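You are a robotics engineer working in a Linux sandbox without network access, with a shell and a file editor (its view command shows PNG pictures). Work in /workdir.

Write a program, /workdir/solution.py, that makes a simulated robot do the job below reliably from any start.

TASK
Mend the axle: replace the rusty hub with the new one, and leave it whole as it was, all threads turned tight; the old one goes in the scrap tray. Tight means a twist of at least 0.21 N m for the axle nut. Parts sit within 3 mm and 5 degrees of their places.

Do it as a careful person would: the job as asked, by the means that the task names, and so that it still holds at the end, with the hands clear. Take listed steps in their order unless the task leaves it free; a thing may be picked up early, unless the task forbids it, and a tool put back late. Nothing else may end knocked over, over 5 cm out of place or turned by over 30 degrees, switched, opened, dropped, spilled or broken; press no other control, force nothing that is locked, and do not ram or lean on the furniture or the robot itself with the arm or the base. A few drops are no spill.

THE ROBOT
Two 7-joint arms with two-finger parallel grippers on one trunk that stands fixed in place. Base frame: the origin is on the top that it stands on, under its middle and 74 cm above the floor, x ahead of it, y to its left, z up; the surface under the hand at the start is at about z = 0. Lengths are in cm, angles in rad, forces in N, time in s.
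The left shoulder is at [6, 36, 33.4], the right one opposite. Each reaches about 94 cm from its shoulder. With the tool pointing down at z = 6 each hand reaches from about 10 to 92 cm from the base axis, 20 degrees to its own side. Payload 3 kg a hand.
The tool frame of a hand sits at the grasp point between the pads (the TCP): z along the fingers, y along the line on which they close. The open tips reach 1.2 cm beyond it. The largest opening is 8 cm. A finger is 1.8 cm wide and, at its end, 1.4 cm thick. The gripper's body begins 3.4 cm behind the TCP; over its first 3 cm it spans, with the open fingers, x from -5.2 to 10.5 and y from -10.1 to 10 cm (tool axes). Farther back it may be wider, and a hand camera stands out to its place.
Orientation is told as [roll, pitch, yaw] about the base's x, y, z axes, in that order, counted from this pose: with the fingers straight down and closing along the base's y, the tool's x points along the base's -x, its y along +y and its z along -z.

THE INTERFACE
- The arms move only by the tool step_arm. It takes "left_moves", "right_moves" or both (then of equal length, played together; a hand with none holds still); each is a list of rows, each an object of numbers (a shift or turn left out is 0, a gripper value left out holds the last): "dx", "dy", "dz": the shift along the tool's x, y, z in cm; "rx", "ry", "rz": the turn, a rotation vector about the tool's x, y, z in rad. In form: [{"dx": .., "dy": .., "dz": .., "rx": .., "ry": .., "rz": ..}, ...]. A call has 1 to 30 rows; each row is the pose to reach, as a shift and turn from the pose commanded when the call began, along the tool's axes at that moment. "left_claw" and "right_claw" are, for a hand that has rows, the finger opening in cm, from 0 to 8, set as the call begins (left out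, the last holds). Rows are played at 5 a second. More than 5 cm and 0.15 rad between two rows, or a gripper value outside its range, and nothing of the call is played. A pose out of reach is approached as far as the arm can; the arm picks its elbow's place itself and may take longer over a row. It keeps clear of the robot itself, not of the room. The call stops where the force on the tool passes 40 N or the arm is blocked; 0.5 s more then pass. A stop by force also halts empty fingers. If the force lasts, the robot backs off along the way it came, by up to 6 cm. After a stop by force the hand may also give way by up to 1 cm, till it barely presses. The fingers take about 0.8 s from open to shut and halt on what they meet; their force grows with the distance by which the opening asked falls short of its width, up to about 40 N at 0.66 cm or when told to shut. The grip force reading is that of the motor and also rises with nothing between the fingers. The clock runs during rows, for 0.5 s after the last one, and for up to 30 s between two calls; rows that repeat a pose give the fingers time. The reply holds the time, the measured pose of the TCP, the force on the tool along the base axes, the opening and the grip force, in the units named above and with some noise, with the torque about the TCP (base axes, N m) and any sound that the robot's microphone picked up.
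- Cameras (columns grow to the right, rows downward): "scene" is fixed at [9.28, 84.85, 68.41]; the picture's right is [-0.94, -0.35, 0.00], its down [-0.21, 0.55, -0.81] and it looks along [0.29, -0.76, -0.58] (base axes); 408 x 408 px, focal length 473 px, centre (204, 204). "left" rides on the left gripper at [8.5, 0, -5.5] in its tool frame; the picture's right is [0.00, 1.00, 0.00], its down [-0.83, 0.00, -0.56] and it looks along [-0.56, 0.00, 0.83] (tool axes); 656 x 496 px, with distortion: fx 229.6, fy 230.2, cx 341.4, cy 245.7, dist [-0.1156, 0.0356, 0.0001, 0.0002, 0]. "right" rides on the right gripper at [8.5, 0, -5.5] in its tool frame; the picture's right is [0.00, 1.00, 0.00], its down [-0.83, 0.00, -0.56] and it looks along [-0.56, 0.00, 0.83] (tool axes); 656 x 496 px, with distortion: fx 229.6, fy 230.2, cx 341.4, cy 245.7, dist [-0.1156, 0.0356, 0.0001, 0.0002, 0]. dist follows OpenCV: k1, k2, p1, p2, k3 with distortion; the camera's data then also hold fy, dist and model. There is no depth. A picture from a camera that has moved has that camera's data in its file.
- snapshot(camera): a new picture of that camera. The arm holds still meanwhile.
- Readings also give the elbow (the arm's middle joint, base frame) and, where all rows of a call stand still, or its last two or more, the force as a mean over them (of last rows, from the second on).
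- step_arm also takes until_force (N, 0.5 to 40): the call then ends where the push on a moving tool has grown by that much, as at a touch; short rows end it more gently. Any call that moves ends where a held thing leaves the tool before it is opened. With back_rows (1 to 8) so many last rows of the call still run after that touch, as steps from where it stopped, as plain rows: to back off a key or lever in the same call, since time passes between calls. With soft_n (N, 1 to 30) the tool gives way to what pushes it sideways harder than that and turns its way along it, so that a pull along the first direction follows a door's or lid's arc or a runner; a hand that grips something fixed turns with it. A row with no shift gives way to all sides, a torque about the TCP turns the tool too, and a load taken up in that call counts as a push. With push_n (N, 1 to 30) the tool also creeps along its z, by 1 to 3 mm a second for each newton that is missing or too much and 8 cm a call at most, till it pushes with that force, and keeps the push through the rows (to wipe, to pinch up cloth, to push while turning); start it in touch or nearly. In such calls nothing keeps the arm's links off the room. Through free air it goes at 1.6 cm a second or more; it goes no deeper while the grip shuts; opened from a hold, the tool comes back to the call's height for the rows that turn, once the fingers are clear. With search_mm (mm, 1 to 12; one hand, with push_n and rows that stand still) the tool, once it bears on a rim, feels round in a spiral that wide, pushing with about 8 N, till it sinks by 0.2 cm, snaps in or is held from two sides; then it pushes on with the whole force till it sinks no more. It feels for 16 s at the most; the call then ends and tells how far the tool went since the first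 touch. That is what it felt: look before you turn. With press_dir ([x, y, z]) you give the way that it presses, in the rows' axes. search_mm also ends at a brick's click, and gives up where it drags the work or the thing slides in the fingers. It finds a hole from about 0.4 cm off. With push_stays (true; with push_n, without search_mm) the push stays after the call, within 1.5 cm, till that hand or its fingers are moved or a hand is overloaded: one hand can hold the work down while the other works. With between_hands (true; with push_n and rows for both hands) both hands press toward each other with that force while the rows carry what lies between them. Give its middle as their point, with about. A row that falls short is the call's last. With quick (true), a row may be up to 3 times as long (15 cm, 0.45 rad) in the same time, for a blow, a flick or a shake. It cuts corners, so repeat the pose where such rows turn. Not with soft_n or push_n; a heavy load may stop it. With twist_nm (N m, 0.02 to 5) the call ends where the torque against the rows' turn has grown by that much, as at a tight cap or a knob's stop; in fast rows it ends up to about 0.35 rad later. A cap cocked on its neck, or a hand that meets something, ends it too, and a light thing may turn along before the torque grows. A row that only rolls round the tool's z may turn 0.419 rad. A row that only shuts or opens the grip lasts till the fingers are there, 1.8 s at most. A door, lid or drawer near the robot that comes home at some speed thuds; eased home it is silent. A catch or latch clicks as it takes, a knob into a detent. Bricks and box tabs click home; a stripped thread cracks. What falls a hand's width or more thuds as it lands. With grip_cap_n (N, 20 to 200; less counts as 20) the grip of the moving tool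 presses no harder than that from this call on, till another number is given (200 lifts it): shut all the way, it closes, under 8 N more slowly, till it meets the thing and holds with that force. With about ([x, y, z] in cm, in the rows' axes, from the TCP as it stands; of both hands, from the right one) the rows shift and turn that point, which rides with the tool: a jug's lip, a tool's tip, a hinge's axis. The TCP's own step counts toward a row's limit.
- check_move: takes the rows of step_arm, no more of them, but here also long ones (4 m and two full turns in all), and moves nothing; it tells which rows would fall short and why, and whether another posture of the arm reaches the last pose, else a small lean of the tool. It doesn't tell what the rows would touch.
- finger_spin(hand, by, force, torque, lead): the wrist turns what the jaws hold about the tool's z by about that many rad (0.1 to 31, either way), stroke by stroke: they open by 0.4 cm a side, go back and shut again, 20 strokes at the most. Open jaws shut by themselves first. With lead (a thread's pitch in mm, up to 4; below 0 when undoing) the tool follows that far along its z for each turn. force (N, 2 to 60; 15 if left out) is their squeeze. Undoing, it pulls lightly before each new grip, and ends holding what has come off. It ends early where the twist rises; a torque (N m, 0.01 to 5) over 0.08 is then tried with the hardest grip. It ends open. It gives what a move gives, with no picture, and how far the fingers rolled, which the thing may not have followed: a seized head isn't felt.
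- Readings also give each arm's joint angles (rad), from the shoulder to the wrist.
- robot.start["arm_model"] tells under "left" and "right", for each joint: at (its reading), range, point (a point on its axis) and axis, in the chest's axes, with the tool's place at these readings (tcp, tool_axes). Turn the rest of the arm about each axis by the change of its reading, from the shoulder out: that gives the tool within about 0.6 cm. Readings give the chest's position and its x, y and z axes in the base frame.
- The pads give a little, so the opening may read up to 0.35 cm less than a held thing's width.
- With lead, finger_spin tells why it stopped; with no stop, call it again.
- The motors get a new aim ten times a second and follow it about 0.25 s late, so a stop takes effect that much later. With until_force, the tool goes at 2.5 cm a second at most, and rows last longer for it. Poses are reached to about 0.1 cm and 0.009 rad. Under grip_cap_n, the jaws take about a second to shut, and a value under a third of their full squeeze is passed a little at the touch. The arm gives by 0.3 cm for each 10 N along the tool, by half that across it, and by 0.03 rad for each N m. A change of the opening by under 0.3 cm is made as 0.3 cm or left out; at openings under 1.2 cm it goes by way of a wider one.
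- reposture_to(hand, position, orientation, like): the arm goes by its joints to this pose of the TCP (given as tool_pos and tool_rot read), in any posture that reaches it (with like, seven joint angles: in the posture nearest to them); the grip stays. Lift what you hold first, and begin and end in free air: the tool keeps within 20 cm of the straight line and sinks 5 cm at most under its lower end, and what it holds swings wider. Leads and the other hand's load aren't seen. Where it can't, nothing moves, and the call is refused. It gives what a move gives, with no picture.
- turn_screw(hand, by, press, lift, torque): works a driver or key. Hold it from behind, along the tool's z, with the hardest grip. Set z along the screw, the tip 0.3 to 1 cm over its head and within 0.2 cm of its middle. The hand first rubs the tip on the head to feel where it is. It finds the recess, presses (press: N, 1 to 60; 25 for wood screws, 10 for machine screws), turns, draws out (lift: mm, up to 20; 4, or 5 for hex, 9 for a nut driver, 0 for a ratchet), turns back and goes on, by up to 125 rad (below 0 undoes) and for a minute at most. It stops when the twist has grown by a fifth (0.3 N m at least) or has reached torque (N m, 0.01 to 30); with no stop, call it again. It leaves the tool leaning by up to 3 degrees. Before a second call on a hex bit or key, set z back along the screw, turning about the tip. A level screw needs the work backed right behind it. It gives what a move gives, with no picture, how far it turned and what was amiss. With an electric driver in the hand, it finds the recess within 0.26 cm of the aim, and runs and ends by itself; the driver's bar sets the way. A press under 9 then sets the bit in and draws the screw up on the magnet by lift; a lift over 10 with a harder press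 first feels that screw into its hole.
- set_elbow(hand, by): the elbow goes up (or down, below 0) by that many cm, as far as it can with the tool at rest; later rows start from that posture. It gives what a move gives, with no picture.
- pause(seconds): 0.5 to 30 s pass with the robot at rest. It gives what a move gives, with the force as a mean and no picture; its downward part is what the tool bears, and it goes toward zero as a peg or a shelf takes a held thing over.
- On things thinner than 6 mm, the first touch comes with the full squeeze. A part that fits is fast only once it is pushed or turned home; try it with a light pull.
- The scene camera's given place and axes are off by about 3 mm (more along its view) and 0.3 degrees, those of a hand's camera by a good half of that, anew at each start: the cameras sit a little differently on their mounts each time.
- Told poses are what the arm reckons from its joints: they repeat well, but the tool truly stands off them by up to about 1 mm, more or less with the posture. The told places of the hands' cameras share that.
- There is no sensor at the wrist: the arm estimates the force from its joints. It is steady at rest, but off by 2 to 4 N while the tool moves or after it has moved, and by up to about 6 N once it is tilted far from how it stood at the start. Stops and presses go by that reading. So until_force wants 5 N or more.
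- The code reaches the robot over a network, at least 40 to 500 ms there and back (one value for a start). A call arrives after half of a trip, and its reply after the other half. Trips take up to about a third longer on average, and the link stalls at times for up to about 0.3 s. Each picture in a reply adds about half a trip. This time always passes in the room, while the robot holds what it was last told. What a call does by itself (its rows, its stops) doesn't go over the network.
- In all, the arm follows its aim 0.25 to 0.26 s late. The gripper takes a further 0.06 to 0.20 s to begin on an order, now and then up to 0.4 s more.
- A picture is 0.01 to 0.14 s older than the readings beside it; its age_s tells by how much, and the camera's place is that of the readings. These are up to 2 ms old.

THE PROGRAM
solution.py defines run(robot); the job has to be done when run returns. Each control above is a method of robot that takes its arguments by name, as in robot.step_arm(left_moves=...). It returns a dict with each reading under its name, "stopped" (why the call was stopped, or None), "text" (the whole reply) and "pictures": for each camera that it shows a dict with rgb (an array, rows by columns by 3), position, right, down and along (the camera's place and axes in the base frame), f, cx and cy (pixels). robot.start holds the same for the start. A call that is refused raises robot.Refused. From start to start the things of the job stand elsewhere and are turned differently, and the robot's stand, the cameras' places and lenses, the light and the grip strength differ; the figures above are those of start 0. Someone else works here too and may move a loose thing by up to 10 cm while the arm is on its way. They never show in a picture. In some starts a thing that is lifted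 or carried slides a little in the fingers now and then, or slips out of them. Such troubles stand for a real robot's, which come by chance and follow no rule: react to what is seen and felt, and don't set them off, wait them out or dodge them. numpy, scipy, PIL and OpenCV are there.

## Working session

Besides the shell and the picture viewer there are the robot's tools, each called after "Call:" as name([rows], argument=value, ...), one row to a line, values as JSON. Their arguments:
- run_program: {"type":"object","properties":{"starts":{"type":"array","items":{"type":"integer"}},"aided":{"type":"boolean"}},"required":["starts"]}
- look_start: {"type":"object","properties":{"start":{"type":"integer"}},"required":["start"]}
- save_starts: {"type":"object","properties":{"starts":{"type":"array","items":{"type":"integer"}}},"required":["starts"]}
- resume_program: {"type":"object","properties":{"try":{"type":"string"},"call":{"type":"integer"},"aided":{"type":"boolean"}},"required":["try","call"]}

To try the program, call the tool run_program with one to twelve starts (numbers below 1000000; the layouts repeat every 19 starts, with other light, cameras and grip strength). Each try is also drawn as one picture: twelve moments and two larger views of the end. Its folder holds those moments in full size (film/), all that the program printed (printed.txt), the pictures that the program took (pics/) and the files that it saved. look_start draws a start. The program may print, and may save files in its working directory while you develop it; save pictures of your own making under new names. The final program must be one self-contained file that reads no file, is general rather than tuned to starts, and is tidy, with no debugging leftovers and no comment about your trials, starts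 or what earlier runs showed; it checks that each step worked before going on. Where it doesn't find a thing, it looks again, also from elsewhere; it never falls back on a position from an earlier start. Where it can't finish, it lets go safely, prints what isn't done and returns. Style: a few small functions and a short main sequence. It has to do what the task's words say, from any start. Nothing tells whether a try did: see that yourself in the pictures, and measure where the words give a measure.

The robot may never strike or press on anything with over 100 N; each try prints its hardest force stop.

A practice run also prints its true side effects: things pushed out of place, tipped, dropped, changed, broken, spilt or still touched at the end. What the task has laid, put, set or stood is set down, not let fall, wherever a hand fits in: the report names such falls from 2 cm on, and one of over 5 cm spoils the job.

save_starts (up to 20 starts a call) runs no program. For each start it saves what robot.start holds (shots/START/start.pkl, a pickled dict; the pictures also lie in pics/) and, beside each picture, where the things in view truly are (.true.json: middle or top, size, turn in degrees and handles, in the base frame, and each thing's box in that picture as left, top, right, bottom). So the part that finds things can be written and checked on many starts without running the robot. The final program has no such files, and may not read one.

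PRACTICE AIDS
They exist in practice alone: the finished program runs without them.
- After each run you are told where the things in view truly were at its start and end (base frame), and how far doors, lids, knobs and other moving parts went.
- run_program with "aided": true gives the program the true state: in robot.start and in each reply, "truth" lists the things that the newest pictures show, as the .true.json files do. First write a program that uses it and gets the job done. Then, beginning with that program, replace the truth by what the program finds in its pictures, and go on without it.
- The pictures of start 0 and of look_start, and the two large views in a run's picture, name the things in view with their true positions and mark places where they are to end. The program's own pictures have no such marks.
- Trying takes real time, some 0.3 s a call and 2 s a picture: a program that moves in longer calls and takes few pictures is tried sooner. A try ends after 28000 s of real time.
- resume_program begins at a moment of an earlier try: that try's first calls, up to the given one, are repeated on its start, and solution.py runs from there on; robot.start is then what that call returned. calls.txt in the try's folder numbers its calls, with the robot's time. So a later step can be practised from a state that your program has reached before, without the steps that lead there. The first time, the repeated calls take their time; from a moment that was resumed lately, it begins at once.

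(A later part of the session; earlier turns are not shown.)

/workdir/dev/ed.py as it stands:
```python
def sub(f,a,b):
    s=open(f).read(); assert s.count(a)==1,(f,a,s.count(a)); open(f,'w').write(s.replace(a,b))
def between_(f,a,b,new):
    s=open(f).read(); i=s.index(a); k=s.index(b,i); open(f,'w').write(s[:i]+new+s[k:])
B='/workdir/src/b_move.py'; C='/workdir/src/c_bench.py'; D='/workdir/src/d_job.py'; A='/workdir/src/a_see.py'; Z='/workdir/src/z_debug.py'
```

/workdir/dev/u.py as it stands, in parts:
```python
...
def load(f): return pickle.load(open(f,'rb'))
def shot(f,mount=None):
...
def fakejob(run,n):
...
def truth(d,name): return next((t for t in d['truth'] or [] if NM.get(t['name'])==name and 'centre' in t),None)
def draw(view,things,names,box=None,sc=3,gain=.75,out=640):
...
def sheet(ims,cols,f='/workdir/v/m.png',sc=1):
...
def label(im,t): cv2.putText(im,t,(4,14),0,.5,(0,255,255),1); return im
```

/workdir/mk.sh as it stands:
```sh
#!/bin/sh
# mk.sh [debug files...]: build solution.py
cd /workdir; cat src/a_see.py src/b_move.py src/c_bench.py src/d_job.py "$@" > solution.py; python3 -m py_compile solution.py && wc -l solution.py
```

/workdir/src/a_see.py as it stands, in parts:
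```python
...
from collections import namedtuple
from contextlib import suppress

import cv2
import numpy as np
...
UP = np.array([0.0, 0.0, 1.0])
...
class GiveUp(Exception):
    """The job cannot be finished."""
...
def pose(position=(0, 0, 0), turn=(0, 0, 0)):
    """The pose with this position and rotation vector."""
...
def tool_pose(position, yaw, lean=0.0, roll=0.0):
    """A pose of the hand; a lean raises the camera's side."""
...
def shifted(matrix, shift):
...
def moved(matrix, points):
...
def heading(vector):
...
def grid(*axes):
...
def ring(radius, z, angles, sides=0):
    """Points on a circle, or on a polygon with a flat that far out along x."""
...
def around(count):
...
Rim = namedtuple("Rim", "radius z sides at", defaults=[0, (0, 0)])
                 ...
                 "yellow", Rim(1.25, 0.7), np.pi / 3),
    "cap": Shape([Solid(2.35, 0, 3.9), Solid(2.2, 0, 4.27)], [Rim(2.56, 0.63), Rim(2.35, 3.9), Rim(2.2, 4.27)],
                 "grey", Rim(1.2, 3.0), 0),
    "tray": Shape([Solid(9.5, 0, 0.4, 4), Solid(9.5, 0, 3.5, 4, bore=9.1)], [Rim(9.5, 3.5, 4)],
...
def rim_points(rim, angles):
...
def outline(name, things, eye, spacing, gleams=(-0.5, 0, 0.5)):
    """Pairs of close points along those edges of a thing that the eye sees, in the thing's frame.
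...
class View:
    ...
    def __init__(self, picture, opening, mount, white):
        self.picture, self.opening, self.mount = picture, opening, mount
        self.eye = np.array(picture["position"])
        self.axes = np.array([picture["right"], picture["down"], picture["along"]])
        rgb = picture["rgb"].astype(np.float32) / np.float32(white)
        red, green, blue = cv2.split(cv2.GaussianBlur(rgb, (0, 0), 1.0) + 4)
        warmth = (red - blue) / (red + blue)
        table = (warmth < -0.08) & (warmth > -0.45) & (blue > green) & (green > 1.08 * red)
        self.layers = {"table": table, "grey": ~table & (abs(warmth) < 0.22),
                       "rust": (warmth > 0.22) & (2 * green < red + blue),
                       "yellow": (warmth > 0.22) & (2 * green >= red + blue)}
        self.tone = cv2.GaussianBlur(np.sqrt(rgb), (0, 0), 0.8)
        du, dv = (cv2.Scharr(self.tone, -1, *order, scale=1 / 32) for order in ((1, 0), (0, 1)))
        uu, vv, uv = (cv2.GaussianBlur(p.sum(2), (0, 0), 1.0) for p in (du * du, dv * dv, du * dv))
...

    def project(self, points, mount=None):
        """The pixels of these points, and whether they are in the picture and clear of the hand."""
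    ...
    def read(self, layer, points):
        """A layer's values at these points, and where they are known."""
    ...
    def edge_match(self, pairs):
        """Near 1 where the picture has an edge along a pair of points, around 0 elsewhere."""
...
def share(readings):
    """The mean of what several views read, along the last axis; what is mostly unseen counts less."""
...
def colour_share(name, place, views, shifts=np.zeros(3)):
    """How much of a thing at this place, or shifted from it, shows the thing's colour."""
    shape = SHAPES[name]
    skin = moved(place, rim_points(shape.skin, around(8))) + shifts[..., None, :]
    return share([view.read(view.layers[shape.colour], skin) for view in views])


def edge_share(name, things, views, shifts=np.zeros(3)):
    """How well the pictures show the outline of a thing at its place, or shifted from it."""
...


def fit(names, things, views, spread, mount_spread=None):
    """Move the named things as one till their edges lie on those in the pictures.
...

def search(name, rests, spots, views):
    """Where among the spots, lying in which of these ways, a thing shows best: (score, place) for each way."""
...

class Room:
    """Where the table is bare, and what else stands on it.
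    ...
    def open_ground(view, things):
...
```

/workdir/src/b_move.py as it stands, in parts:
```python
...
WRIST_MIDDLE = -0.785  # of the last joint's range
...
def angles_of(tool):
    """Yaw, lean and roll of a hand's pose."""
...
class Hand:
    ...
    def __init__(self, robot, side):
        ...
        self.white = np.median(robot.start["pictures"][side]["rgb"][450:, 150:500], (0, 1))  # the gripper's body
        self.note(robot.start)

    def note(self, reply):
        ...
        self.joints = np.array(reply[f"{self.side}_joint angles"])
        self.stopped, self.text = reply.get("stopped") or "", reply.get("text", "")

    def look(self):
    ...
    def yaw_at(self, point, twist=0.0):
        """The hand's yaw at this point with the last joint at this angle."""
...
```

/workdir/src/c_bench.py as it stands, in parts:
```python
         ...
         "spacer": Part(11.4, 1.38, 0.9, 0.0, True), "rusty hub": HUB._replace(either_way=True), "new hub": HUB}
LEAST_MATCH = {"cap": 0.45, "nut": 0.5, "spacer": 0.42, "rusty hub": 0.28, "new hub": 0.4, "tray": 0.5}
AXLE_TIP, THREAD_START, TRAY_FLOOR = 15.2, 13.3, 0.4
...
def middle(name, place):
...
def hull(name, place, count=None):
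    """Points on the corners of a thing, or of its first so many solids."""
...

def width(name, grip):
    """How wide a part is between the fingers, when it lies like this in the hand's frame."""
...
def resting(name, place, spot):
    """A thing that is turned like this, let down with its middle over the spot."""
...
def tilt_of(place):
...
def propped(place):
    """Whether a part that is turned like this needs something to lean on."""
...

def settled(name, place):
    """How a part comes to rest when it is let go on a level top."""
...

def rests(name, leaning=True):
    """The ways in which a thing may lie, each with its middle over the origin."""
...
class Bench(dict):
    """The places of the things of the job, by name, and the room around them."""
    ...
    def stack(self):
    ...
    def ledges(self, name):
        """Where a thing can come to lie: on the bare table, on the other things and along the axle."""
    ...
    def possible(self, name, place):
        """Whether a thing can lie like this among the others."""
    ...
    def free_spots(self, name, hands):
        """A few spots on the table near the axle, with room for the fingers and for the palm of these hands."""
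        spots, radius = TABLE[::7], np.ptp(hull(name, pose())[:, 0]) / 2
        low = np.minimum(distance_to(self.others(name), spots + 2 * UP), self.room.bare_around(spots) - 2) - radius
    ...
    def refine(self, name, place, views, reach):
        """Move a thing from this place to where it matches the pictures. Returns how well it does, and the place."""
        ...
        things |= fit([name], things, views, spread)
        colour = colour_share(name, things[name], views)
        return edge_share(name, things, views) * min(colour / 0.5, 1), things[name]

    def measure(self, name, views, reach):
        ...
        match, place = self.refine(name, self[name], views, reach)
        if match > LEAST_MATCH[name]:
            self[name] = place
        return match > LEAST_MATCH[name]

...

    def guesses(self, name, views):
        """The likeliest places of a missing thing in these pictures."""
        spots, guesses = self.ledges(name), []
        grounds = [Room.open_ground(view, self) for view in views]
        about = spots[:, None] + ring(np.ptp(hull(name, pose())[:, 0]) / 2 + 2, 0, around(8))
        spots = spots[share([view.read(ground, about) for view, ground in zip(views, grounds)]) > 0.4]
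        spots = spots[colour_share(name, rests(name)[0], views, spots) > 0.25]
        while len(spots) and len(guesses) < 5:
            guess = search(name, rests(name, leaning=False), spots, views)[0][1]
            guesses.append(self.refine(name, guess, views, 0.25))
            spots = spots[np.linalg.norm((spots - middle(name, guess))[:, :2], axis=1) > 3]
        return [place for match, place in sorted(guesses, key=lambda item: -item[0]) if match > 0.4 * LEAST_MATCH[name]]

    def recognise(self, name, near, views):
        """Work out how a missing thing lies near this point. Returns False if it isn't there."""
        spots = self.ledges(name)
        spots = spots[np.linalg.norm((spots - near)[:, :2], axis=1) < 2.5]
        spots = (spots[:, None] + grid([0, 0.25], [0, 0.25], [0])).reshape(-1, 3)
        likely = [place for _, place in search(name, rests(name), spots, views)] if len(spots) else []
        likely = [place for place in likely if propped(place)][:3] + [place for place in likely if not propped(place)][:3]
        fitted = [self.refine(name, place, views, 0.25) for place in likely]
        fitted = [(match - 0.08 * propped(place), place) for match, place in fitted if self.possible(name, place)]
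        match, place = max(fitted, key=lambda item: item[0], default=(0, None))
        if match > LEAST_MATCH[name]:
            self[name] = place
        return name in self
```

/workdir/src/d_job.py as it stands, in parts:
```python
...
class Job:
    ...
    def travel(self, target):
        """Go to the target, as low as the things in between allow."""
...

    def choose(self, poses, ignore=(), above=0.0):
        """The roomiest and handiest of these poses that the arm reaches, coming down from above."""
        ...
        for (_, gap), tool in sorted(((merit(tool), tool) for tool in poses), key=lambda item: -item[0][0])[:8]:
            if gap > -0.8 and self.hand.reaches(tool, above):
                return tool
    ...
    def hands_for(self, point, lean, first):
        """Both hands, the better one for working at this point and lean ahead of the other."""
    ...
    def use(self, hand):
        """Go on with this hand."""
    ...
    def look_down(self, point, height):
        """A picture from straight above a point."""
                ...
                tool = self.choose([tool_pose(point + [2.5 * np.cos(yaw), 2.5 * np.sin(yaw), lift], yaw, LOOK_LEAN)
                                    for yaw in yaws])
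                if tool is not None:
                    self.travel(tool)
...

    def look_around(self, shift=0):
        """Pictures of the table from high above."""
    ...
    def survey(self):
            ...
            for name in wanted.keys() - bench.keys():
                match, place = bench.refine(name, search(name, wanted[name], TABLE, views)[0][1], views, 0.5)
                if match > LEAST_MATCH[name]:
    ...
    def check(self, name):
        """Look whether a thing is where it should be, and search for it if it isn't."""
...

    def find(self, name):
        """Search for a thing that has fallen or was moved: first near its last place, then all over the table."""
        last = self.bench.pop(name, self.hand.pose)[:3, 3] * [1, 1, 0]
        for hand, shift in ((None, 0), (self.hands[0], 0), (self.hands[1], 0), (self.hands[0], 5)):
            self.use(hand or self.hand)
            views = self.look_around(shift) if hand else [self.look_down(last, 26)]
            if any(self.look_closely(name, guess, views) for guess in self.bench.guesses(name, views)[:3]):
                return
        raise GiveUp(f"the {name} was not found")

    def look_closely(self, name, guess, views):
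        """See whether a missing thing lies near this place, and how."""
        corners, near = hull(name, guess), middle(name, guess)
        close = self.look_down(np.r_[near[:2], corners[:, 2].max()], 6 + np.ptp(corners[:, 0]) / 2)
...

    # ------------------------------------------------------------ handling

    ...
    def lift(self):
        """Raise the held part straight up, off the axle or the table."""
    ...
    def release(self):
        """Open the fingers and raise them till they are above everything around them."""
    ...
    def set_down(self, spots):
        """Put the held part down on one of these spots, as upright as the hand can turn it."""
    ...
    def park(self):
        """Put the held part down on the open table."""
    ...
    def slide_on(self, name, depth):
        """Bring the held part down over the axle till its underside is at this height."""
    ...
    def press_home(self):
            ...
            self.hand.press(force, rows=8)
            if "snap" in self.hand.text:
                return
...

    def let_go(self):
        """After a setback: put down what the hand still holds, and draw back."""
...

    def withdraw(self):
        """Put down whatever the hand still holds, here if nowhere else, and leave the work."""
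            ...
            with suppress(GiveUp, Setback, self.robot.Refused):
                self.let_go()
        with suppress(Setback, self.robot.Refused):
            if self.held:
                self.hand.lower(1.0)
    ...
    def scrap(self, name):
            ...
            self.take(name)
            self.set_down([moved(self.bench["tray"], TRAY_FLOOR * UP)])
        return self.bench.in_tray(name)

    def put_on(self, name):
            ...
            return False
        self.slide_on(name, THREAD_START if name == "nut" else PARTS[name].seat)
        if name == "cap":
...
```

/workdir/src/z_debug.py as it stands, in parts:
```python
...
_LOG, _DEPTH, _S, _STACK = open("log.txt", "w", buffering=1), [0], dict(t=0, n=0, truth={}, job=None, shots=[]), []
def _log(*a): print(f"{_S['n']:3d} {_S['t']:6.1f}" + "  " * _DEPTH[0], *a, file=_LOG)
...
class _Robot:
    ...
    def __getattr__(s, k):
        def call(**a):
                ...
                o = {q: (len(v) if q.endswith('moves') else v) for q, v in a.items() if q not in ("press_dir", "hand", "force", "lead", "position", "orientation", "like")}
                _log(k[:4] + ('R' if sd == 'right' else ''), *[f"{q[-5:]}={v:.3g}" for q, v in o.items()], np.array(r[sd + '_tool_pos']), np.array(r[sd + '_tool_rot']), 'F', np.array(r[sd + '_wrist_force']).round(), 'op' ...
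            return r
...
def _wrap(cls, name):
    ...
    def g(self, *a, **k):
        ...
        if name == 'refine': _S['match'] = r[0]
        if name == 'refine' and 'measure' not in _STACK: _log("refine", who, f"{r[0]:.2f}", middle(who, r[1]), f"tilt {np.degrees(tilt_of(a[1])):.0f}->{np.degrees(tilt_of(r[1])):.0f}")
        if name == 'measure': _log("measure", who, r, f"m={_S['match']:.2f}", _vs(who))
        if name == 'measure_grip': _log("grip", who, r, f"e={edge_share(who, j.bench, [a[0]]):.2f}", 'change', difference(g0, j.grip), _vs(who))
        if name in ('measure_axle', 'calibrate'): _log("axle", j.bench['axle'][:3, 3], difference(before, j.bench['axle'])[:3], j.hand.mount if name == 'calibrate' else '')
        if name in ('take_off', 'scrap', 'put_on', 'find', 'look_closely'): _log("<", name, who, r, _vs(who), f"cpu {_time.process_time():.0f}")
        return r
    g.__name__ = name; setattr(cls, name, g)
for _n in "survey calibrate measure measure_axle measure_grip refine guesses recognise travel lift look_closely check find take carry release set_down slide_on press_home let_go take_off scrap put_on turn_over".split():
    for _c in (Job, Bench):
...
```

```bash
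cd /workdir; grep "^183 " runs/026_start57/log.txt | cut -c1-260; cat > dev/t9.py <<'E'
exec(open('/workdir/dev/u.py').read())
ims=[]
for run in ('024_start1','024_start12','024_start36'):
    k={}
    for f in sorted(glob.glob(f'runs/{run}/v*.pkl')):
        d=load(f)
        if d['who'] in('lying','upturned','upright') and not d['held'] and d['tool'][2,3]>8.5 and d['tool'][2,3]<9.5 and abs(angles_of(d['tool'])[1])<.1:
            k[d['who']]=k.get(d['who'],0)+1
            if k[d['who']]>(4 if d['who']=='lying' else 2): continue
            d=shot(f); t=truth(d,'cap')
            if not t: continue
            c=d['view'].project(np.array(t['centre']))[0]
            ims.append(label(draw(d['view'],{},[],box=(int(c.real)-80,int(c.imag)-80,160),out=200,gain=1),f"{f[-7:-4]} {t['tilt']}"))
sheet(ims,8); print(len(ims))
E
python3 dev/t9.py
```

```text
183  681.9     step moves=18 force=8 [34.95 13.98 14.09] [ 0.01 -0.   -0.59] F [ 1. -0. -2.] op 4.54 q [ 1.4 -0.2 -0.8  2.8 -0.3  0.5  0.3] the force on the tool changed by as much as was asked; the c heard: snap
183  681.9   > press_home cap 
22
```

View /workdir/v/m.png

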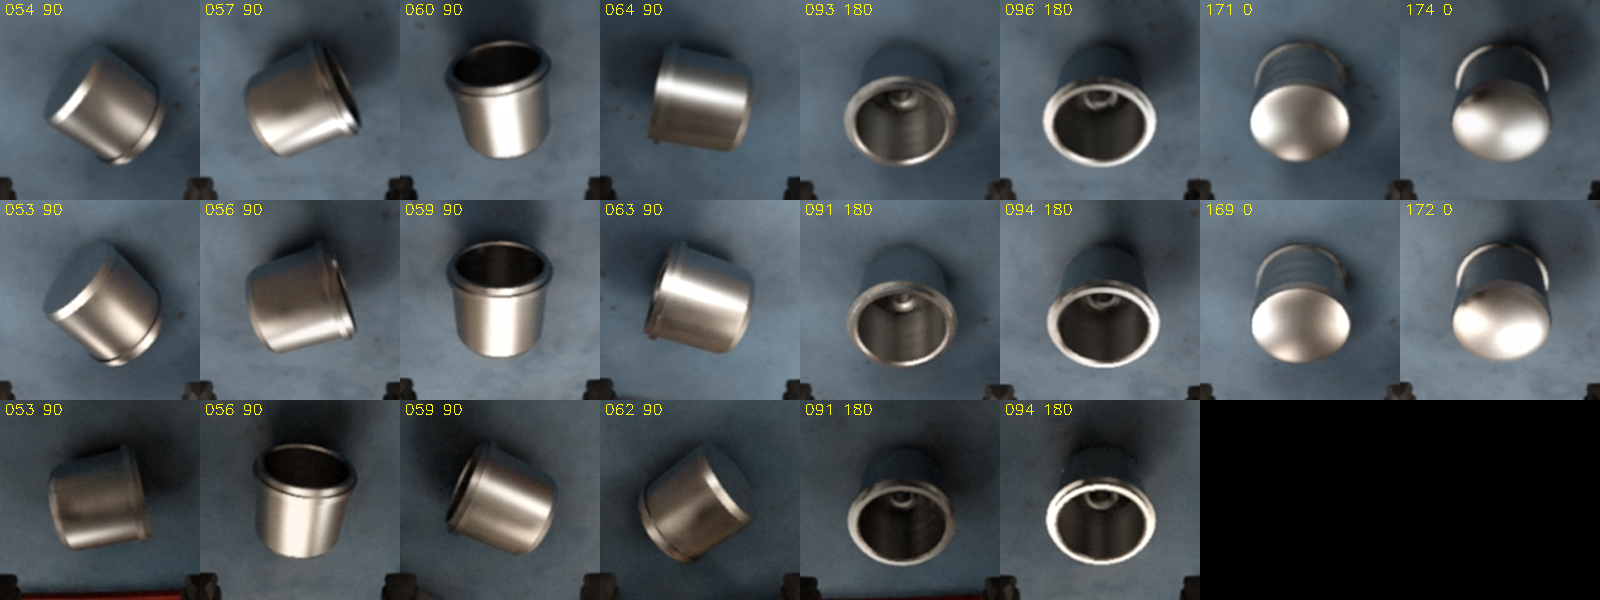

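```bash
cd /workdir; python3 - <<'E'
exec(open('/workdir/dev/ed.py').read())
sub(A,'''[Rim(2.56, 0.63), Rim(2.35, 3.9), Rim(2.2, 4.27)],
                 "grey", Rim(1.2, 3.0), 0),''','''[Rim(2.08, 0), Rim(2.56, 0.63), Rim(2.35, 3.9), Rim(2.2, 4.27)],
                 "grey", Rim(1.2, 2.15), 0),''')
sub(A,'''    skin = moved(place, rim_points(shape.skin, around(8))) + shifts[..., None, :]
''','''    skin = moved(place, rim_points(shape.skin, around(8))) + shifts[..., None, :]
    if name == "cap":  # its sides mirror the table
        skin = skin + 1.9 * UP
''')
between_(A,'def search(','class Room','''def matches(name, rest, spots, views):
    """How well the pictures show a thing that lies in this way, at each of the spots."""
    colour, scores = colour_share(name, rest, views, spots), np.zeros(len(spots))
    likely = np.argsort(-colour)[:min(3000, max(1, np.sum(colour > 0.4)))]
    eyes = [view.eye - spots[0] if np.ptp(spots[:, 0]) < 10 else 100 * UP for view in views]
    readings = [view.edge_match(moved(rest, outline(name, {name: rest}, eye, 0.7)) + spots[likely, None, None])
                for view, eye in zip(views, eyes)]
    scores[likely] = share(readings) * np.minimum(colour[likely] / 0.7, 1)
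    return scores


def search(name, rests, spots, views):
    """The best place among the spots for each of these ways to lie, the likeliest first."""
    scores = np.array([matches(name, rest, spots, views) for rest in rests])
    return [shifted(rests[way], spots[scores[way].argmax()]) for way in np.argsort(-scores.max(1))]


''')
sub(D,"TABLE, views)[0][1], views","TABLE, views)[0], views")
between_(C,'    def guesses(','    def recognise(','''    def guesses(self, name, views):
        """Spots where these pictures suggest a missing thing, the likeliest first."""
        spots, grounds = self.ledges(name), [Room.open_ground(view, self) for view in views]

        def accounted_for(radius, z):
            points = spots[:, None] + ring(radius, z, around(8))
            return share([view.read(ground, points) for view, ground in zip(views, grounds)])

        spots = spots[accounted_for(radius_of(name) + 2, 0) > 0.4]
        spots = spots[colour_share(name, rests(name)[0], views, spots) > 0.1]
        if not len(spots):
            return
        scores = np.max([matches(name, rest, spots, views) for rest in rests(name, leaning=False)], 0)
        scores *= 2.5 - 1.5 * accounted_for(radius_of(name) / 2, middle(name, pose())[2])
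        while scores.max() > 0.2:
            best = spots[scores.argmax()]
            scores[np.linalg.norm((spots - best)[:, :2], axis=1) < 3] = 0
            yield best

''')
sub(C,'def width(','''def radius_of(name):
    return np.ptp(hull(name, pose())[:, 0]) / 2


def width(''')
sub(C,"TABLE[::7], np.ptp(hull(name, pose())[:, 0]) / 2","TABLE[::7], radius_of(name)")
sub(C,"[place for _, place in search(name, rests(name), spots, views)] if","search(name, rests(name), spots, views) if")
E
cat > dev/t13.py <<'E'
exec(open('/workdir/dev/u.py').read())
rng=np.random.default_rng(0); R=Bench.refine; out=[]
def rf(self,*a):
    r=R(self,*a); out.append(r); return r
Bench.refine=rf; ims=[]
for run in ('024_start1','024_start12','024_start36','024_start25','024_start4'):
    sets=[]; prev=None
    for f in sorted(glob.glob(f'runs/{run}/v*.pkl')):
        d=load(f)
        if d['who'] in('lying','upturned','upright') and not d['held'] and 8.5<d['tool'][2,3]<9.5 and abs(angles_of(d['tool'])[1])<.1:
            n=int(f[-7:-4])
            if prev is None or n-prev>6: sets.append([])
            sets[-1].append(n); prev=n
    for s in sets:
        if len(s)<3: continue
        s=[s[0],s[len(s)//2],s[-1]]
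        j,d=fakejob(run,s[0]); b=j.bench; true=b.pop('cap'); t=truth(d,'cap'); views=[shot(f'runs/{run}/v{n:03d}.pkl')['view'] for n in s]
        out.clear(); t0=time.time(); ok=b.recognise('cap',np.array(t['centre'])+np.r_[rng.normal(0,.7,2),0],views)
        print(run,s,d['who'],ok,f"{time.time()-t0:.1f}s",*[f"{m:.2f}/{np.degrees(np.arccos(np.clip(p[:3,2]@true[:3,2],-1,1))):.0f}" for m,p in out], middle('cap',b['cap'])-t['centre'] if ok else '')
        if ok and len(ims)<16: ims+= [draw(v,b,['cap'],sc=4,out=200) for v in views[:2]]
sheet(ims,8)
E
python3 dev/t13.py
```

```text
024_start1 [54, 60, 64] lying True 1.8s 0.26/91 0.26/78 0.27/76 0.46/1 0.38/179 0.35/171 [0.09 0.18 0.01]
024_start1 [93, 99, 102] upturned True 1.8s 0.48/167 0.49/167 0.53/170 0.59/180 0.51/3 0.18/90 [-0.03 -0.01 -0.14]
024_start1 [133, 139, 143] lying False 1.8s 0.28/98 0.30/90 0.30/83 0.39/1 0.30/90 0.26/176 
024_start1 [171, 177, 180] upright True 1.6s 0.45/12 0.46/11 0.40/12 0.63/0 0.47/180 0.25/90 [ 0.01  0.   -0.03]
024_start12 [53, 59, 63] lying True 1.6s 0.31/78 0.30/88 0.25/76 0.41/176 0.50/1 0.38/170 [0.02 0.19 0.  ]
024_start12 [91, 97, 100] upturned True 1.8s 0.50/168 0.52/168 0.53/168 0.60/180 0.53/3 0.25/89 [ 0.07  0.09 -0.12]
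024_start12 [131, 137, 140] lying False 1.6s 0.27/89 0.27/79 0.30/83 0.32/177 0.41/1 0.32/90 
024_start12 [169, 175, 178] upright True 1.5s 0.42/12 0.45/10 0.48/10 0.64/0 0.50/180 0.25/92 [ 0.04  0.05 -0.03]
024_start36 [53, 59, 62] lying False 1.7s 0.32/101 0.31/96 0.32/99 0.41/0 0.32/175 0.28/91 
024_start36 [91, 97, 100] upturned True 1.7s 0.54/167 0.56/169 0.50/167 0.59/180 0.51/2 0.22/92 [-0.01  0.07 -0.12]
024_start36 [132, 138, 141] lying False 1.7s 0.32/90 0.29/72 0.27/98 0.41/2 0.33/178 0.31/173 
024_start25 [53, 59, 63] lying True 1.7s 0.28/88 0.23/91 0.25/75 0.50/0 0.40/178 0.34/170 [ 0.02  0.04 -0.08]
024_start25 [91, 97, 100] upturned True 1.7s 0.51/165 0.52/168 0.47/166 0.61/180 0.56/1 0.20/90 [ 0.04 -0.05 -0.21]
024_start25 [132, 138, 142] lying True 1.7s 0.20/79 0.22/74 0.28/84 0.43/178 0.51/1 0.37/8 [-0.11 -0.03 -0.06]
024_start25 [170, 176, 179] upright True 1.7s 0.46/11 0.40/10 0.39/11 0.68/0 0.51/179 0.24/89 [-0.02 -0.03 -0.08]
024_start4 [53, 59, 62] lying False 1.8s 0.29/89 0.33/91 0.32/99 0.29/8 0.41/2 0.30/92 
```

View /workdir/v/m.png

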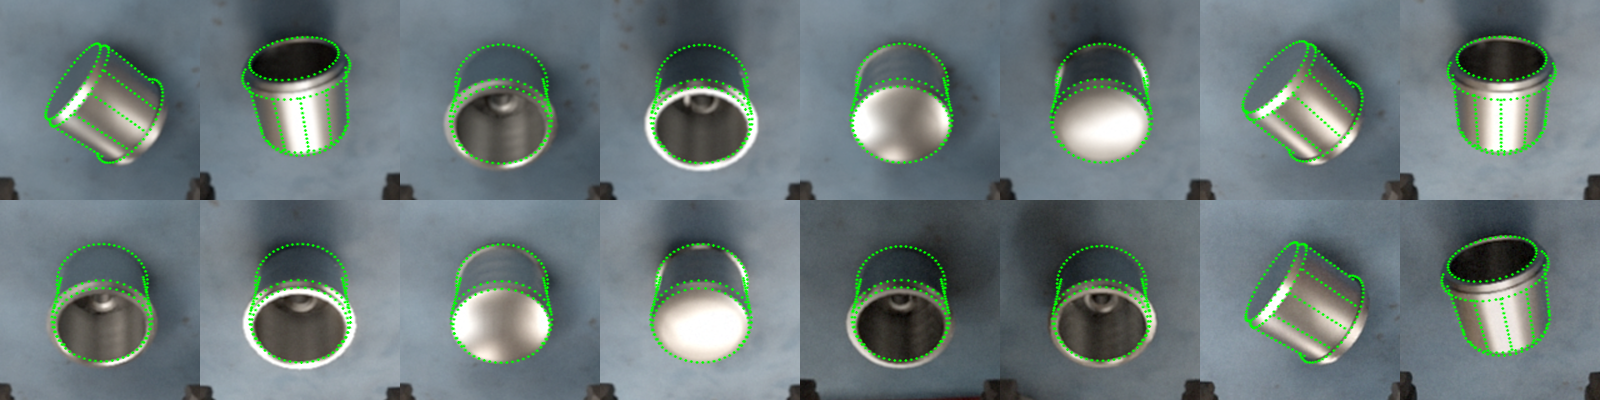

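```bash
cd /workdir; cat > dev/capsets.py <<'E'
def capsets():
  for run in ('024_start1','024_start12','024_start36','024_start25','024_start4'):
    sets=[]; prev=None
    for f in sorted(glob.glob(f'runs/{run}/v*.pkl')):
        d=load(f)
        if d['who'] in('lying','upturned','upright') and not d['held'] and 8.5<d['tool'][2,3]<9.5 and abs(angles_of(d['tool'])[1])<.1:
            n=int(f[-7:-4])
            if prev is None or n-prev>6: sets.append([])
            sets[-1].append(n); prev=n
    for s in sets:
        if len(s)>=3: yield run,s
E
cat > dev/t14.py <<'E'
exec(open('/workdir/dev/u.py').read()); exec(open('/workdir/dev/capsets.py').read())
rs=np.arange(1.7,2.8,.025); zs=np.arange(-.3,4.7,.025); M={}
for run,s in capsets():
    j,d=fakejob(run,s[0]); b=j.bench; t=truth(d,'cap'); views=[shot(f'runs/{run}/v{n:03d}.pkl')['view'] for n in s]; p=b['cap']
    p=shifted(p,np.array(t['centre'])-moved(p,2.2*UP))
    if d['who']=='lying': p=fit(['cap'],{'cap':p},views,(.06,.06,.05))['cap']
    acc=np.zeros((len(zs),len(rs))); cnt=acc.copy(); info=[]
    for v in views:
        a=around(36); G=grid(zs,rs)
        pairs=np.stack([np.stack([G[:,1:]*np.cos(a+e),G[:,1:]*np.sin(a+e),G[:,:1]+0*a],-1) for e in (0,.01)],2)
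        e=moved(np.linalg.inv(p),v.eye); near=np.cos(a-heading(e))>-.1
        vis=near[None]|((G[:,:1]<.4)&(e[2]<0))|((G[:,:1]>4.1)&(e[2]>4.3))
        val,sh=v.edge_match(moved(p,pairs)); acc+=(val*vis).sum(1).reshape(acc.shape); cnt+=(sh&vis).sum(1).reshape(acc.shape)
        tone=v.tone.mean(2)**2; table=np.median(tone[v.layers['table']])
        for z,n_ in ((0,-1),(4.3,1)):
            c=(e[2]-z)*n_/np.linalg.norm(e-z*UP)
            if c>.15:
                pts=moved(p,ring(1.2,z,around(8))); info.append(f"{'mouth' if z==0 else 'lid'} c{c:.1f} {np.median(v.read(tone,pts)[0])/table:.2f} g{v.read(v.layers['grey'],pts)[0].mean():.1f}")
    M.setdefault(d['who'],[]).append(acc/np.maximum(cnt,1)); print(run[4:],d['who'],*info,sep=' | ')
ims=[]
for k,m in M.items():
    m=np.mean(m,0); im=cv2.resize(np.uint8(np.clip(m,0,1)*255),None,fx=4,fy=4,interpolation=cv2.INTER_NEAREST); ims.append(label(cv2.applyColorMap(im,cv2.COLORMAP_JET),k))
    pk=(ndimage.maximum_filter(m,7)==m)&(m>.45); print(k,[(round(float(rs[c]),2),round(float(zs[r]),2),round(float(m[r,c]),2)) for r,c in zip(*np.nonzero(pk))])
sheet(ims,3)
E
python3 dev/t14.py
```

```text
start1 | lying | lid c0.2 0.63 g0.0 | mouth c0.5 0.13 g1.0
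start1 | upturned | mouth c0.8 0.70 g1.0 | mouth c0.8 0.44 g1.0 | mouth c0.8 0.55 g1.0 | mouth c0.8 0.53 g1.0
start1 | lying | mouth c0.4 0.07 g1.0 | mouth c0.2 0.12 g0.9 | lid c0.2 0.67 g0.0
start1 | upright | lid c0.8 1.17 g1.0 | lid c0.8 2.56 g1.0 | lid c0.8 2.63 g1.0 | lid c0.8 0.76 g1.0
start12 | lying | lid c0.3 0.68 g0.0 | mouth c0.5 0.15 g1.0
start12 | upturned | mouth c0.8 0.61 g1.0 | mouth c0.8 0.38 g1.0 | mouth c0.8 0.52 g1.0 | mouth c0.8 0.53 g0.8
start12 | lying | mouth c0.4 0.08 g1.0 | mouth c0.2 0.13 g1.0
start12 | upright | lid c0.8 1.27 g0.9 | lid c0.8 2.31 g0.4 | lid c0.8 2.37 g0.6 | lid c0.8 0.75 g1.0
start36 | lying | mouth c0.5 0.20 g1.0 | lid c0.3 0.66 g0.0
start36 | upturned | mouth c0.8 0.42 g1.0 | mouth c0.8 0.57 g1.0 | mouth c0.8 0.61 g1.0 | mouth c0.8 0.75 g1.0
start36 | lying | lid c0.2 0.67 g0.0 | mouth c0.2 0.45 g1.0 | mouth c0.5 0.23 g1.0
start25 | lying | lid c0.2 0.64 g0.0 | mouth c0.2 0.22 g1.0 | mouth c0.5 0.10 g1.0
start25 | upturned | mouth c0.8 0.52 g1.0 | mouth c0.8 0.42 g1.0 | mouth c0.8 0.51 g1.0 | mouth c0.8 0.42 g1.0
start25 | lying | mouth c0.4 0.18 g1.0 | mouth c0.2 0.44 g0.9 | lid c0.2 0.68 g0.0 | lid c0.5 0.53 g0.0
start25 | upright | lid c0.8 1.29 g1.0 | lid c0.8 2.65 g0.9 | lid c0.8 2.45 g0.9 | lid c0.8 0.80 g1.0
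start4 | lying | mouth c0.4 0.21 g1.0 | mouth c0.2 0.34 g1.0 | lid c0.2 0.73 g0.0
lying [(2.15, 0.0, 0.64), (2.57, 0.28, 0.47), (2.37, 3.93, 0.47), (2.15, 4.3, 0.5)]
upturned [(2.07, 0.1, 0.89), (2.55, 0.23, 0.8), (2.0, 0.4, 0.82)]
upright [(2.25, 0.43, 0.58), (2.55, 0.45, 0.65), (2.3, 0.65, 0.58), (2.2, 4.23, 0.73)]
```

```bash
cd /workdir; python3 - <<'E'
exec(open('/workdir/dev/ed.py').read())
sub(A,'[Rim(2.08, 0), Rim(2.56, 0.63), Rim(2.35, 3.9), Rim(2.2, 4.27)]','[Rim(2.12, 0.03), Rim(2.55, 0.35), Rim(2.35, 3.9), Rim(2.2, 4.27)]')
sub(A,'''        self.tone = cv2''','''        self.layers["hollow"] = self.layers["grey"] & (green < 0.9 * np.percentile(green[table], 50))
        self.tone = cv2''')
sub(A,'np.percentile(green[table], 50)','np.median(green[:300])')
sub(A,'def edge_share(','''def ends_match(place, views):
    """From -1 to 1: whether those ends of the cap that are seen look hollow at its mouth alone."""
    signs = [0.0]
    for view, z, outward in [(view, *end) for view in views for end in ((0, -1), (4.3, 1))]:
        sight = moved(np.linalg.inv(place), view.eye) - z * UP
        if outward * sight[2] > 0.2 * np.linalg.norm(sight):
            hollow, shown = view.read(view.layers["hollow"], moved(place, ring(1.2, z, around(8))))
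            signs.extend(outward * (1 - 2.0 * hollow[shown]))
    return np.mean(signs)


def edge_share(''')
between_(C,'    def recognise(','        if match > LEAST_MATCH[name]:\n            self[name] = place\n        return name in self','''    def recognise(self, name, near, views):
        """Work out how a missing thing lies near this point. Returns False if it isn't there."""
        spots = self.ledges(name)
        spots = spots[np.linalg.norm((spots - near)[:, :2], axis=1) < 2.5]
        spots = (spots[:, None] + grid([0, 0.25], [0, 0.25], [0])).reshape(-1, 3)
        likely = search(name, rests(name), spots, views) if len(spots) else []
        match, place = 0, None
        for leaning, count in ((False, 5), (True, 3)):
            for guess in [guess for guess in likely if propped(guess) == leaning][:count]:
                score, guess = self.refine(name, guess, views, 0.25)
                score += (0.15 * ends_match(guess, views) if name == "cap" else 0) - 0.08 * propped(guess)
                if score > match and self.possible(name, guess):
                    match, place = score, guess
''')
E
sed -i 's/f"{m:.2f}\/{np.degrees/f"{m:.2f}{.15*ends_match(p,views):+.2f}\/{np.degrees/' dev/t13.py; python3 dev/t13.py
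```

```text
024_start1 [54, 60, 64] lying True 2.1s 0.41-0.14/178 0.47+0.14/0 0.35-0.12/172 0.32+0.14/9 0.28-0.05/91 0.28+0.04/94 0.27+0.07/78 0.26+0.08/76 [0.1  0.19 0.  ]
024_start1 [93, 99, 102] upturned True 2.1s 0.60-0.11/180 0.55+0.11/4 0.19-0.13/88 0.20-0.13/88 0.19-0.02/88 0.47-0.12/167 0.50-0.14/169 0.50-0.13/169 [ 0.01  0.   -0.03]
024_start1 [133, 139, 143] lying True 2.1s 0.39+0.10/1 0.30+0.00/176 0.29+0.05/90 0.29-0.07/92 0.25+0.07/10 0.28+0.04/82 0.29+0.07/99 0.30+0.06/91 [-0.06  0.15  0.03]
024_start1 [171, 177, 180] upright True 1.9s 0.63+0.05/0 0.50-0.05/179 0.21-0.02/88 0.21+0.00/91 0.22-0.05/88 0.47+0.06/11 0.47+0.06/11 0.42+0.06/12 [ 0.   -0.   -0.04]
024_start12 [53, 59, 63] lying True 1.9s 0.46-0.14/178 0.52+0.14/1 0.42+0.14/6 0.39-0.14/172 0.29-0.08/92 0.31+0.08/79 0.31+0.07/87 0.29+0.08/80 [-0.    0.18 -0.02]
024_start12 [91, 97, 100] upturned True 2.1s 0.62-0.10/180 0.59+0.11/3 0.23-0.05/87 0.18+0.00/90 0.22+0.05/89 0.50-0.13/168 0.52-0.11/167 0.53-0.12/170 [0.06 0.07 0.01]
024_start12 [131, 137, 140] lying True 1.9s 0.39-0.13/179 0.41+0.13/2 0.31-0.05/90 0.26+0.13/9 0.30+0.06/90 0.30+0.02/82 0.28+0.02/88 0.25+0.06/78 [-0.03  0.14  0.02]
024_start12 [169, 175, 178] upright True 1.9s 0.65+0.06/0 0.51-0.06/179 0.24+0.00/90 0.21-0.05/89 0.21+0.04/91 0.41+0.06/11 0.45+0.06/10 0.48+0.07/10 [ 0.04  0.06 -0.04]
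024_start36 [53, 59, 62] lying True 2.1s 0.42+0.13/0 0.38-0.13/179 0.27+0.10/8 0.31-0.13/173 0.29+0.08/90 0.30+0.10/102 0.31+0.10/96 0.28+0.11/104 [-0.03  0.11  0.04]
024_start36 [91, 97, 100] upturned True 2.1s 0.60-0.10/180 0.59+0.10/3 0.18-0.07/91 0.23-0.10/88 0.18+0.07/90 0.54-0.11/168 0.53-0.13/167 0.58-0.11/171 [0.04 0.03 0.02]
024_start36 [132, 138, 141] lying True 2.1s 0.42+0.13/1 0.38-0.14/179 0.33-0.13/172 0.29+0.13/8 0.26-0.12/161 0.32+0.06/91 0.29+0.08/72 0.26+0.07/97 [ 0.1   0.14 -0.  ]
024_start25 [53, 59, 63] lying True 2.2s 0.50+0.14/1 0.45-0.14/179 0.35-0.12/172 0.30+0.14/10 0.28-0.06/89 0.26+0.07/89 0.25+0.05/91 0.25+0.07/79 [ 0.02  0.03 -0.09]
024_start25 [91, 97, 100] upturned True 2.2s 0.63-0.12/180 0.61+0.13/2 0.21-0.13/89 0.22+0.04/90 0.20+0.00/90 0.51-0.13/165 0.51-0.14/168 0.56-0.14/170 [ 0.04 -0.06 -0.08]
024_start25 [132, 138, 142] lying True 2.2s 0.51+0.12/1 0.44-0.13/178 0.36-0.13/170 0.38+0.13/9 0.27-0.10/91 0.25+0.10/75 0.21+0.07/80 0.28+0.08/85 [-0.1  -0.02 -0.08]
024_start25 [170, 176, 179] upright True 2.2s 0.69+0.07/0 0.53-0.07/179 0.23-0.05/88 0.23-0.04/89 0.23+0.05/91 0.46+0.06/12 0.43+0.05/10 0.40+0.06/11 [-0.03 -0.03 -0.08]
024_start4 [53, 59, 62] lying False 2.2s 0.33+0.10/10 0.43+0.00/2 0.30-0.13/172 0.35-0.13/176 0.33+0.08/90 0.28+0.10/88 0.34+0.10/91 0.29+0.06/98 
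```

```bash
cd /workdir; python3 - <<'E'
exec(open('/workdir/dev/ed.py').read())
between_(C,'def settled(','def rests(','''def levelled(name, place):
    """A thing turned about its middle till it stands or lies level. The nut and the spacer have no wrong side."""
    tilt, axis = np.round(tilt_of(place) / (np.pi / 2)) * np.pi / 2, np.cross(UP, place[:3, 2])
    level = pose(turn=(tilt - tilt_of(place)) * axis / max(np.linalg.norm(axis), 1e-9)) @ place
    if tilt > 2 and name in ("nut", "spacer"):
        level = level @ pose(turn=(np.pi, 0, 0))
    return shifted(level, middle(name, place) - middle(name, level))


def settled(name, place):
    """How a part comes to rest when it is let go on a level top."""
    return resting(name, levelled(name, place), np.r_[middle(name, place)[:2], hull(name, place)[:, 2].min()])


''')
sub(C,'''        colour = colour_share(name, things[name], views)
        return edge_share(name, things, views) * min(colour / 0.5, 1), things[name]
''','''        match = edge_share(name, things, views) * min(colour_share(name, things[name], views) / 0.5, 1)
        return match, things[name] if propped(things[name]) else levelled(name, things[name])
''')
sub(C,'''        if match > LEAST_MATCH[name]:
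            self[name] = place
        return match > LEAST_MATCH[name]
''','''        if match < 0.75 * LEAST_MATCH[name]:
            return False
        self[name] = place
        return True
''')
sub(C,'"cap": 0.45, "nut": 0.5, "spacer": 0.42, "rusty hub": 0.28','"cap": 0.42, "nut": 0.5, "spacer": 0.42, "rusty hub": 0.3')
sub(B,'''        self.stopped, self.text = reply.get("stopped") or "", reply.get("text", "")
''','''        self.stopped = reply.get("stopped") or ""
        self.heard += [line for line in reply.get("text", "").splitlines() if line.startswith("heard")]
''')
sub(B,'''        self.note(robot.start)
''','''        self.heard = []
        self.note(robot.start)
''')
sub(D,'if "snap" in self.hand.text:','if "snap" in " ".join(self.hand.heard):')
sub(D,'''        self.slide_on(name, THREAD_START''','''        self.hand.heard.clear()
        self.slide_on(name, THREAD_START''')
between_(D,'    def find(','    # ------------------------------------------------------------ handling','''    def find(self, name):
        """Search for a thing that has fallen or was moved: first near its last place, then all over the table."""
        last, tried = self.bench.pop(name, self.hand.pose)[:3, 3] * [1, 1, 0], []
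        for hand, shift in ((None, 0), (self.hands[0], 0), (self.hands[1], 0), (self.hands[0], 5)):
            self.use(hand or self.hand)
            views = self.look_around(shift) if hand else [self.look_down(last, 26)]
            for spot in islice(self.bench.guesses(name, views, tried[:-1 if shift else None]), 3):
                tried.append(spot)
                if self.bench.recognise(name, spot, self.look_round(spot + middle(name, pose()), radius_of(name))):
                    return
        raise GiveUp(f"the {name} was not found")

''')
sub(D,"tried[:-1 if shift else None]","[] if shift else tried")
sub(D,'    def look_around(','''    def look_round(self, point, radius):
        """Slanting pictures of something this big from three sides."""
        self.use(self.hands_for(point, 0, self.hand)[0])
        views = []
        for twist in (1.2, -0.7, -2.6)[::1 if self.hand.joints[6] > WRIST_MIDDLE else -1]:
            for size, out in ((1, 4), (1, 0), (1.7, 8), (1.7, 0), (2.6, 6)):
                offset = np.array([out, 0, (7 + radius) * size])
                tool = self.choose([tool_pose(point + moved(pose(turn=yaw * UP), offset), yaw)
                                    for yaw in self.hand.yaw_at(point, twist + np.array([-0.4, 0, 0.4]))], least=1.0)
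                if tool is not None:
                    self.travel(tool)
                    views.append(self.hand.look())
                    break
        return views or [self.look_down(point, 12 + radius)]

    def look_around(''')
sub(D,"def choose(self, poses, ignore=(), above=0.0):","def choose(self, poses, ignore=(), above=0.0, least=-0.8):")
sub(D,"if gap > -0.8 and","if gap > least and")
sub(D,"for yaw in yaws])\n","for yaw in yaws], least=1.0)\n")
sub(A,"from contextlib import suppress\n","from contextlib import suppress\nfrom itertools import islice\n")
sub(C,'''    def guesses(self, name, views):
        """Spots where these pictures suggest a missing thing, the likeliest first."""''','''    def guesses(self, name, views, tried):
        """Untried spots where these pictures suggest a missing thing, the likeliest first."""''')
between_(C,'        while scores.max() > 0.2:','    def recognise(','''        for spot in spots[np.argsort(-scores)[:np.sum(scores > 0.2)]]:
            if all(np.hypot(*(spot - other)[:2]) > 2.5 for other in tried):
                tried.append(spot)
                yield spot

''')
sub(D,"                tried.append(spot)\n","")
between_(D,'    def let_go(','    def withdraw(','''    def recover(self, name):
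        """After a setback: put down what the hand still holds, draw back, and see where the part is."""
        if not self.held:
            self.release()
            self.check(name)
        elif abs(self.hand.opening - width(name, self.grip)) < 0.7 and "left the tool" not in self.hand.stopped:
            self.lift()
            self.park()
        else:
            self.release()
            self.find(name)

''')
sub(D,"                self.let_go()\n        with","                self.recover(self.held)\n        with")
sub(D,"""                    self.let_go()
                    self.check(name)
""","""                    self.recover(name)
""")
sub(D,'''            self.set_down([moved(self.bench["tray"], TRAY_FLOOR * UP)])
''','''            self.set_down([moved(self.bench["tray"], TRAY_FLOOR * UP)])
            self.check("tray")
''')
sub(Z,"press_home let_go","press_home recover")
sub(Z,"lift look_closely check","lift check")
sub(Z,"'find', 'look_closely')","'find', 'recognise')")
sub(Z,"""        if name == 'refine' and 'measure' not in _STACK: _log("refine", who, f"{r[0]:.2f}", middle(who, r[1]), f"tilt {np.degrees(tilt_of(a[1])):.0f}->{np.degrees(tilt_of(r[1])):.0f}")
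""","""        if name == 'refine' and 'measure' not in _STACK: _S.setdefault('refs', []).append(f"{r[0]:.2f}/{np.degrees(tilt_of(r[1])):.0f}")
        if name in ('recognise', 'survey'): _log("refines", *a[1:2], *_S.pop('refs', []))
""")
sub(Z,"refine guesses recognise travel","refine recognise travel")
sub(Z,"(r['stopped'] or '').split('hand): ')[-1][:60], *ex)","*ex, (r['stopped'] or '').split('hand): ')[-1][:60])")
E
./mk.sh src/z_debug.py src/y_drops.py; cat > sm.sh <<'E'
#!/bin/sh
# sm.sh run [width]: events only
grep "SETBACK\|PRACTICE\|refines\|< \|False\|check: NO\|repo \|heard: \(thud\|crack\|clat\)\|out of reach\|END" /workdir/runs/$1/log.txt | grep -v "< find\|< take_off .* True\|< put_on .* True\|< scrap .* True" | sed 's/  */ /g; s/\[ /[/g; s/ \]/]/g; s/ cpu [0-9]*$//; s/true tilt/T/; s/ yaw [-0-9.]*//g' | cut -c1-${2:-150}
E
chmod +x sm.sh; python3 - <<'E'
exec(open('/workdir/dev/u.py').read())
for run,n,name in (('026_start43',108,'nut'),('025_start40',155,'nut'),('021_start3',39,'cap'),('021_start15',39,'cap')):
    j,d=fakejob(run,n); b=j.bench; b.pop(name,0); t0=time.time()
    print(run,truth(d,name)['centre'],*islice(b.guesses(name,[d['view']],[]),4),round(time.time()-t0,1))
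E
```

```text
1221 solution.py
026_start43 [45.8, 35.3, 1.5] [46.  35.5  0. ] [ 32.77 -18.1    0.24] [53. 67.  0.] [ 33.19 -15.64   0.24] 0.5
025_start40 [31.0, -2.6, 1.5] [31.  -2.5  0. ] [ 39.37 -11.75   0.33] [ 37.58 -13.57   0.33] [ 36.  -11.5   0. ] 0.1
021_start3 [17.1, -19.2, 2.4] [ 17. -19.   0.] [ 18. -16.   0.] [ 5.  -0.5  0. ] [  8.  -25.5   0. ] 0.6
021_start15 [25.1, 6.6, 2.4] [25.5  7.5  0. ] [  0.5 -27.5   0. ] [12.5 34.   0. ] [45. 29.  0.] 0.7
```

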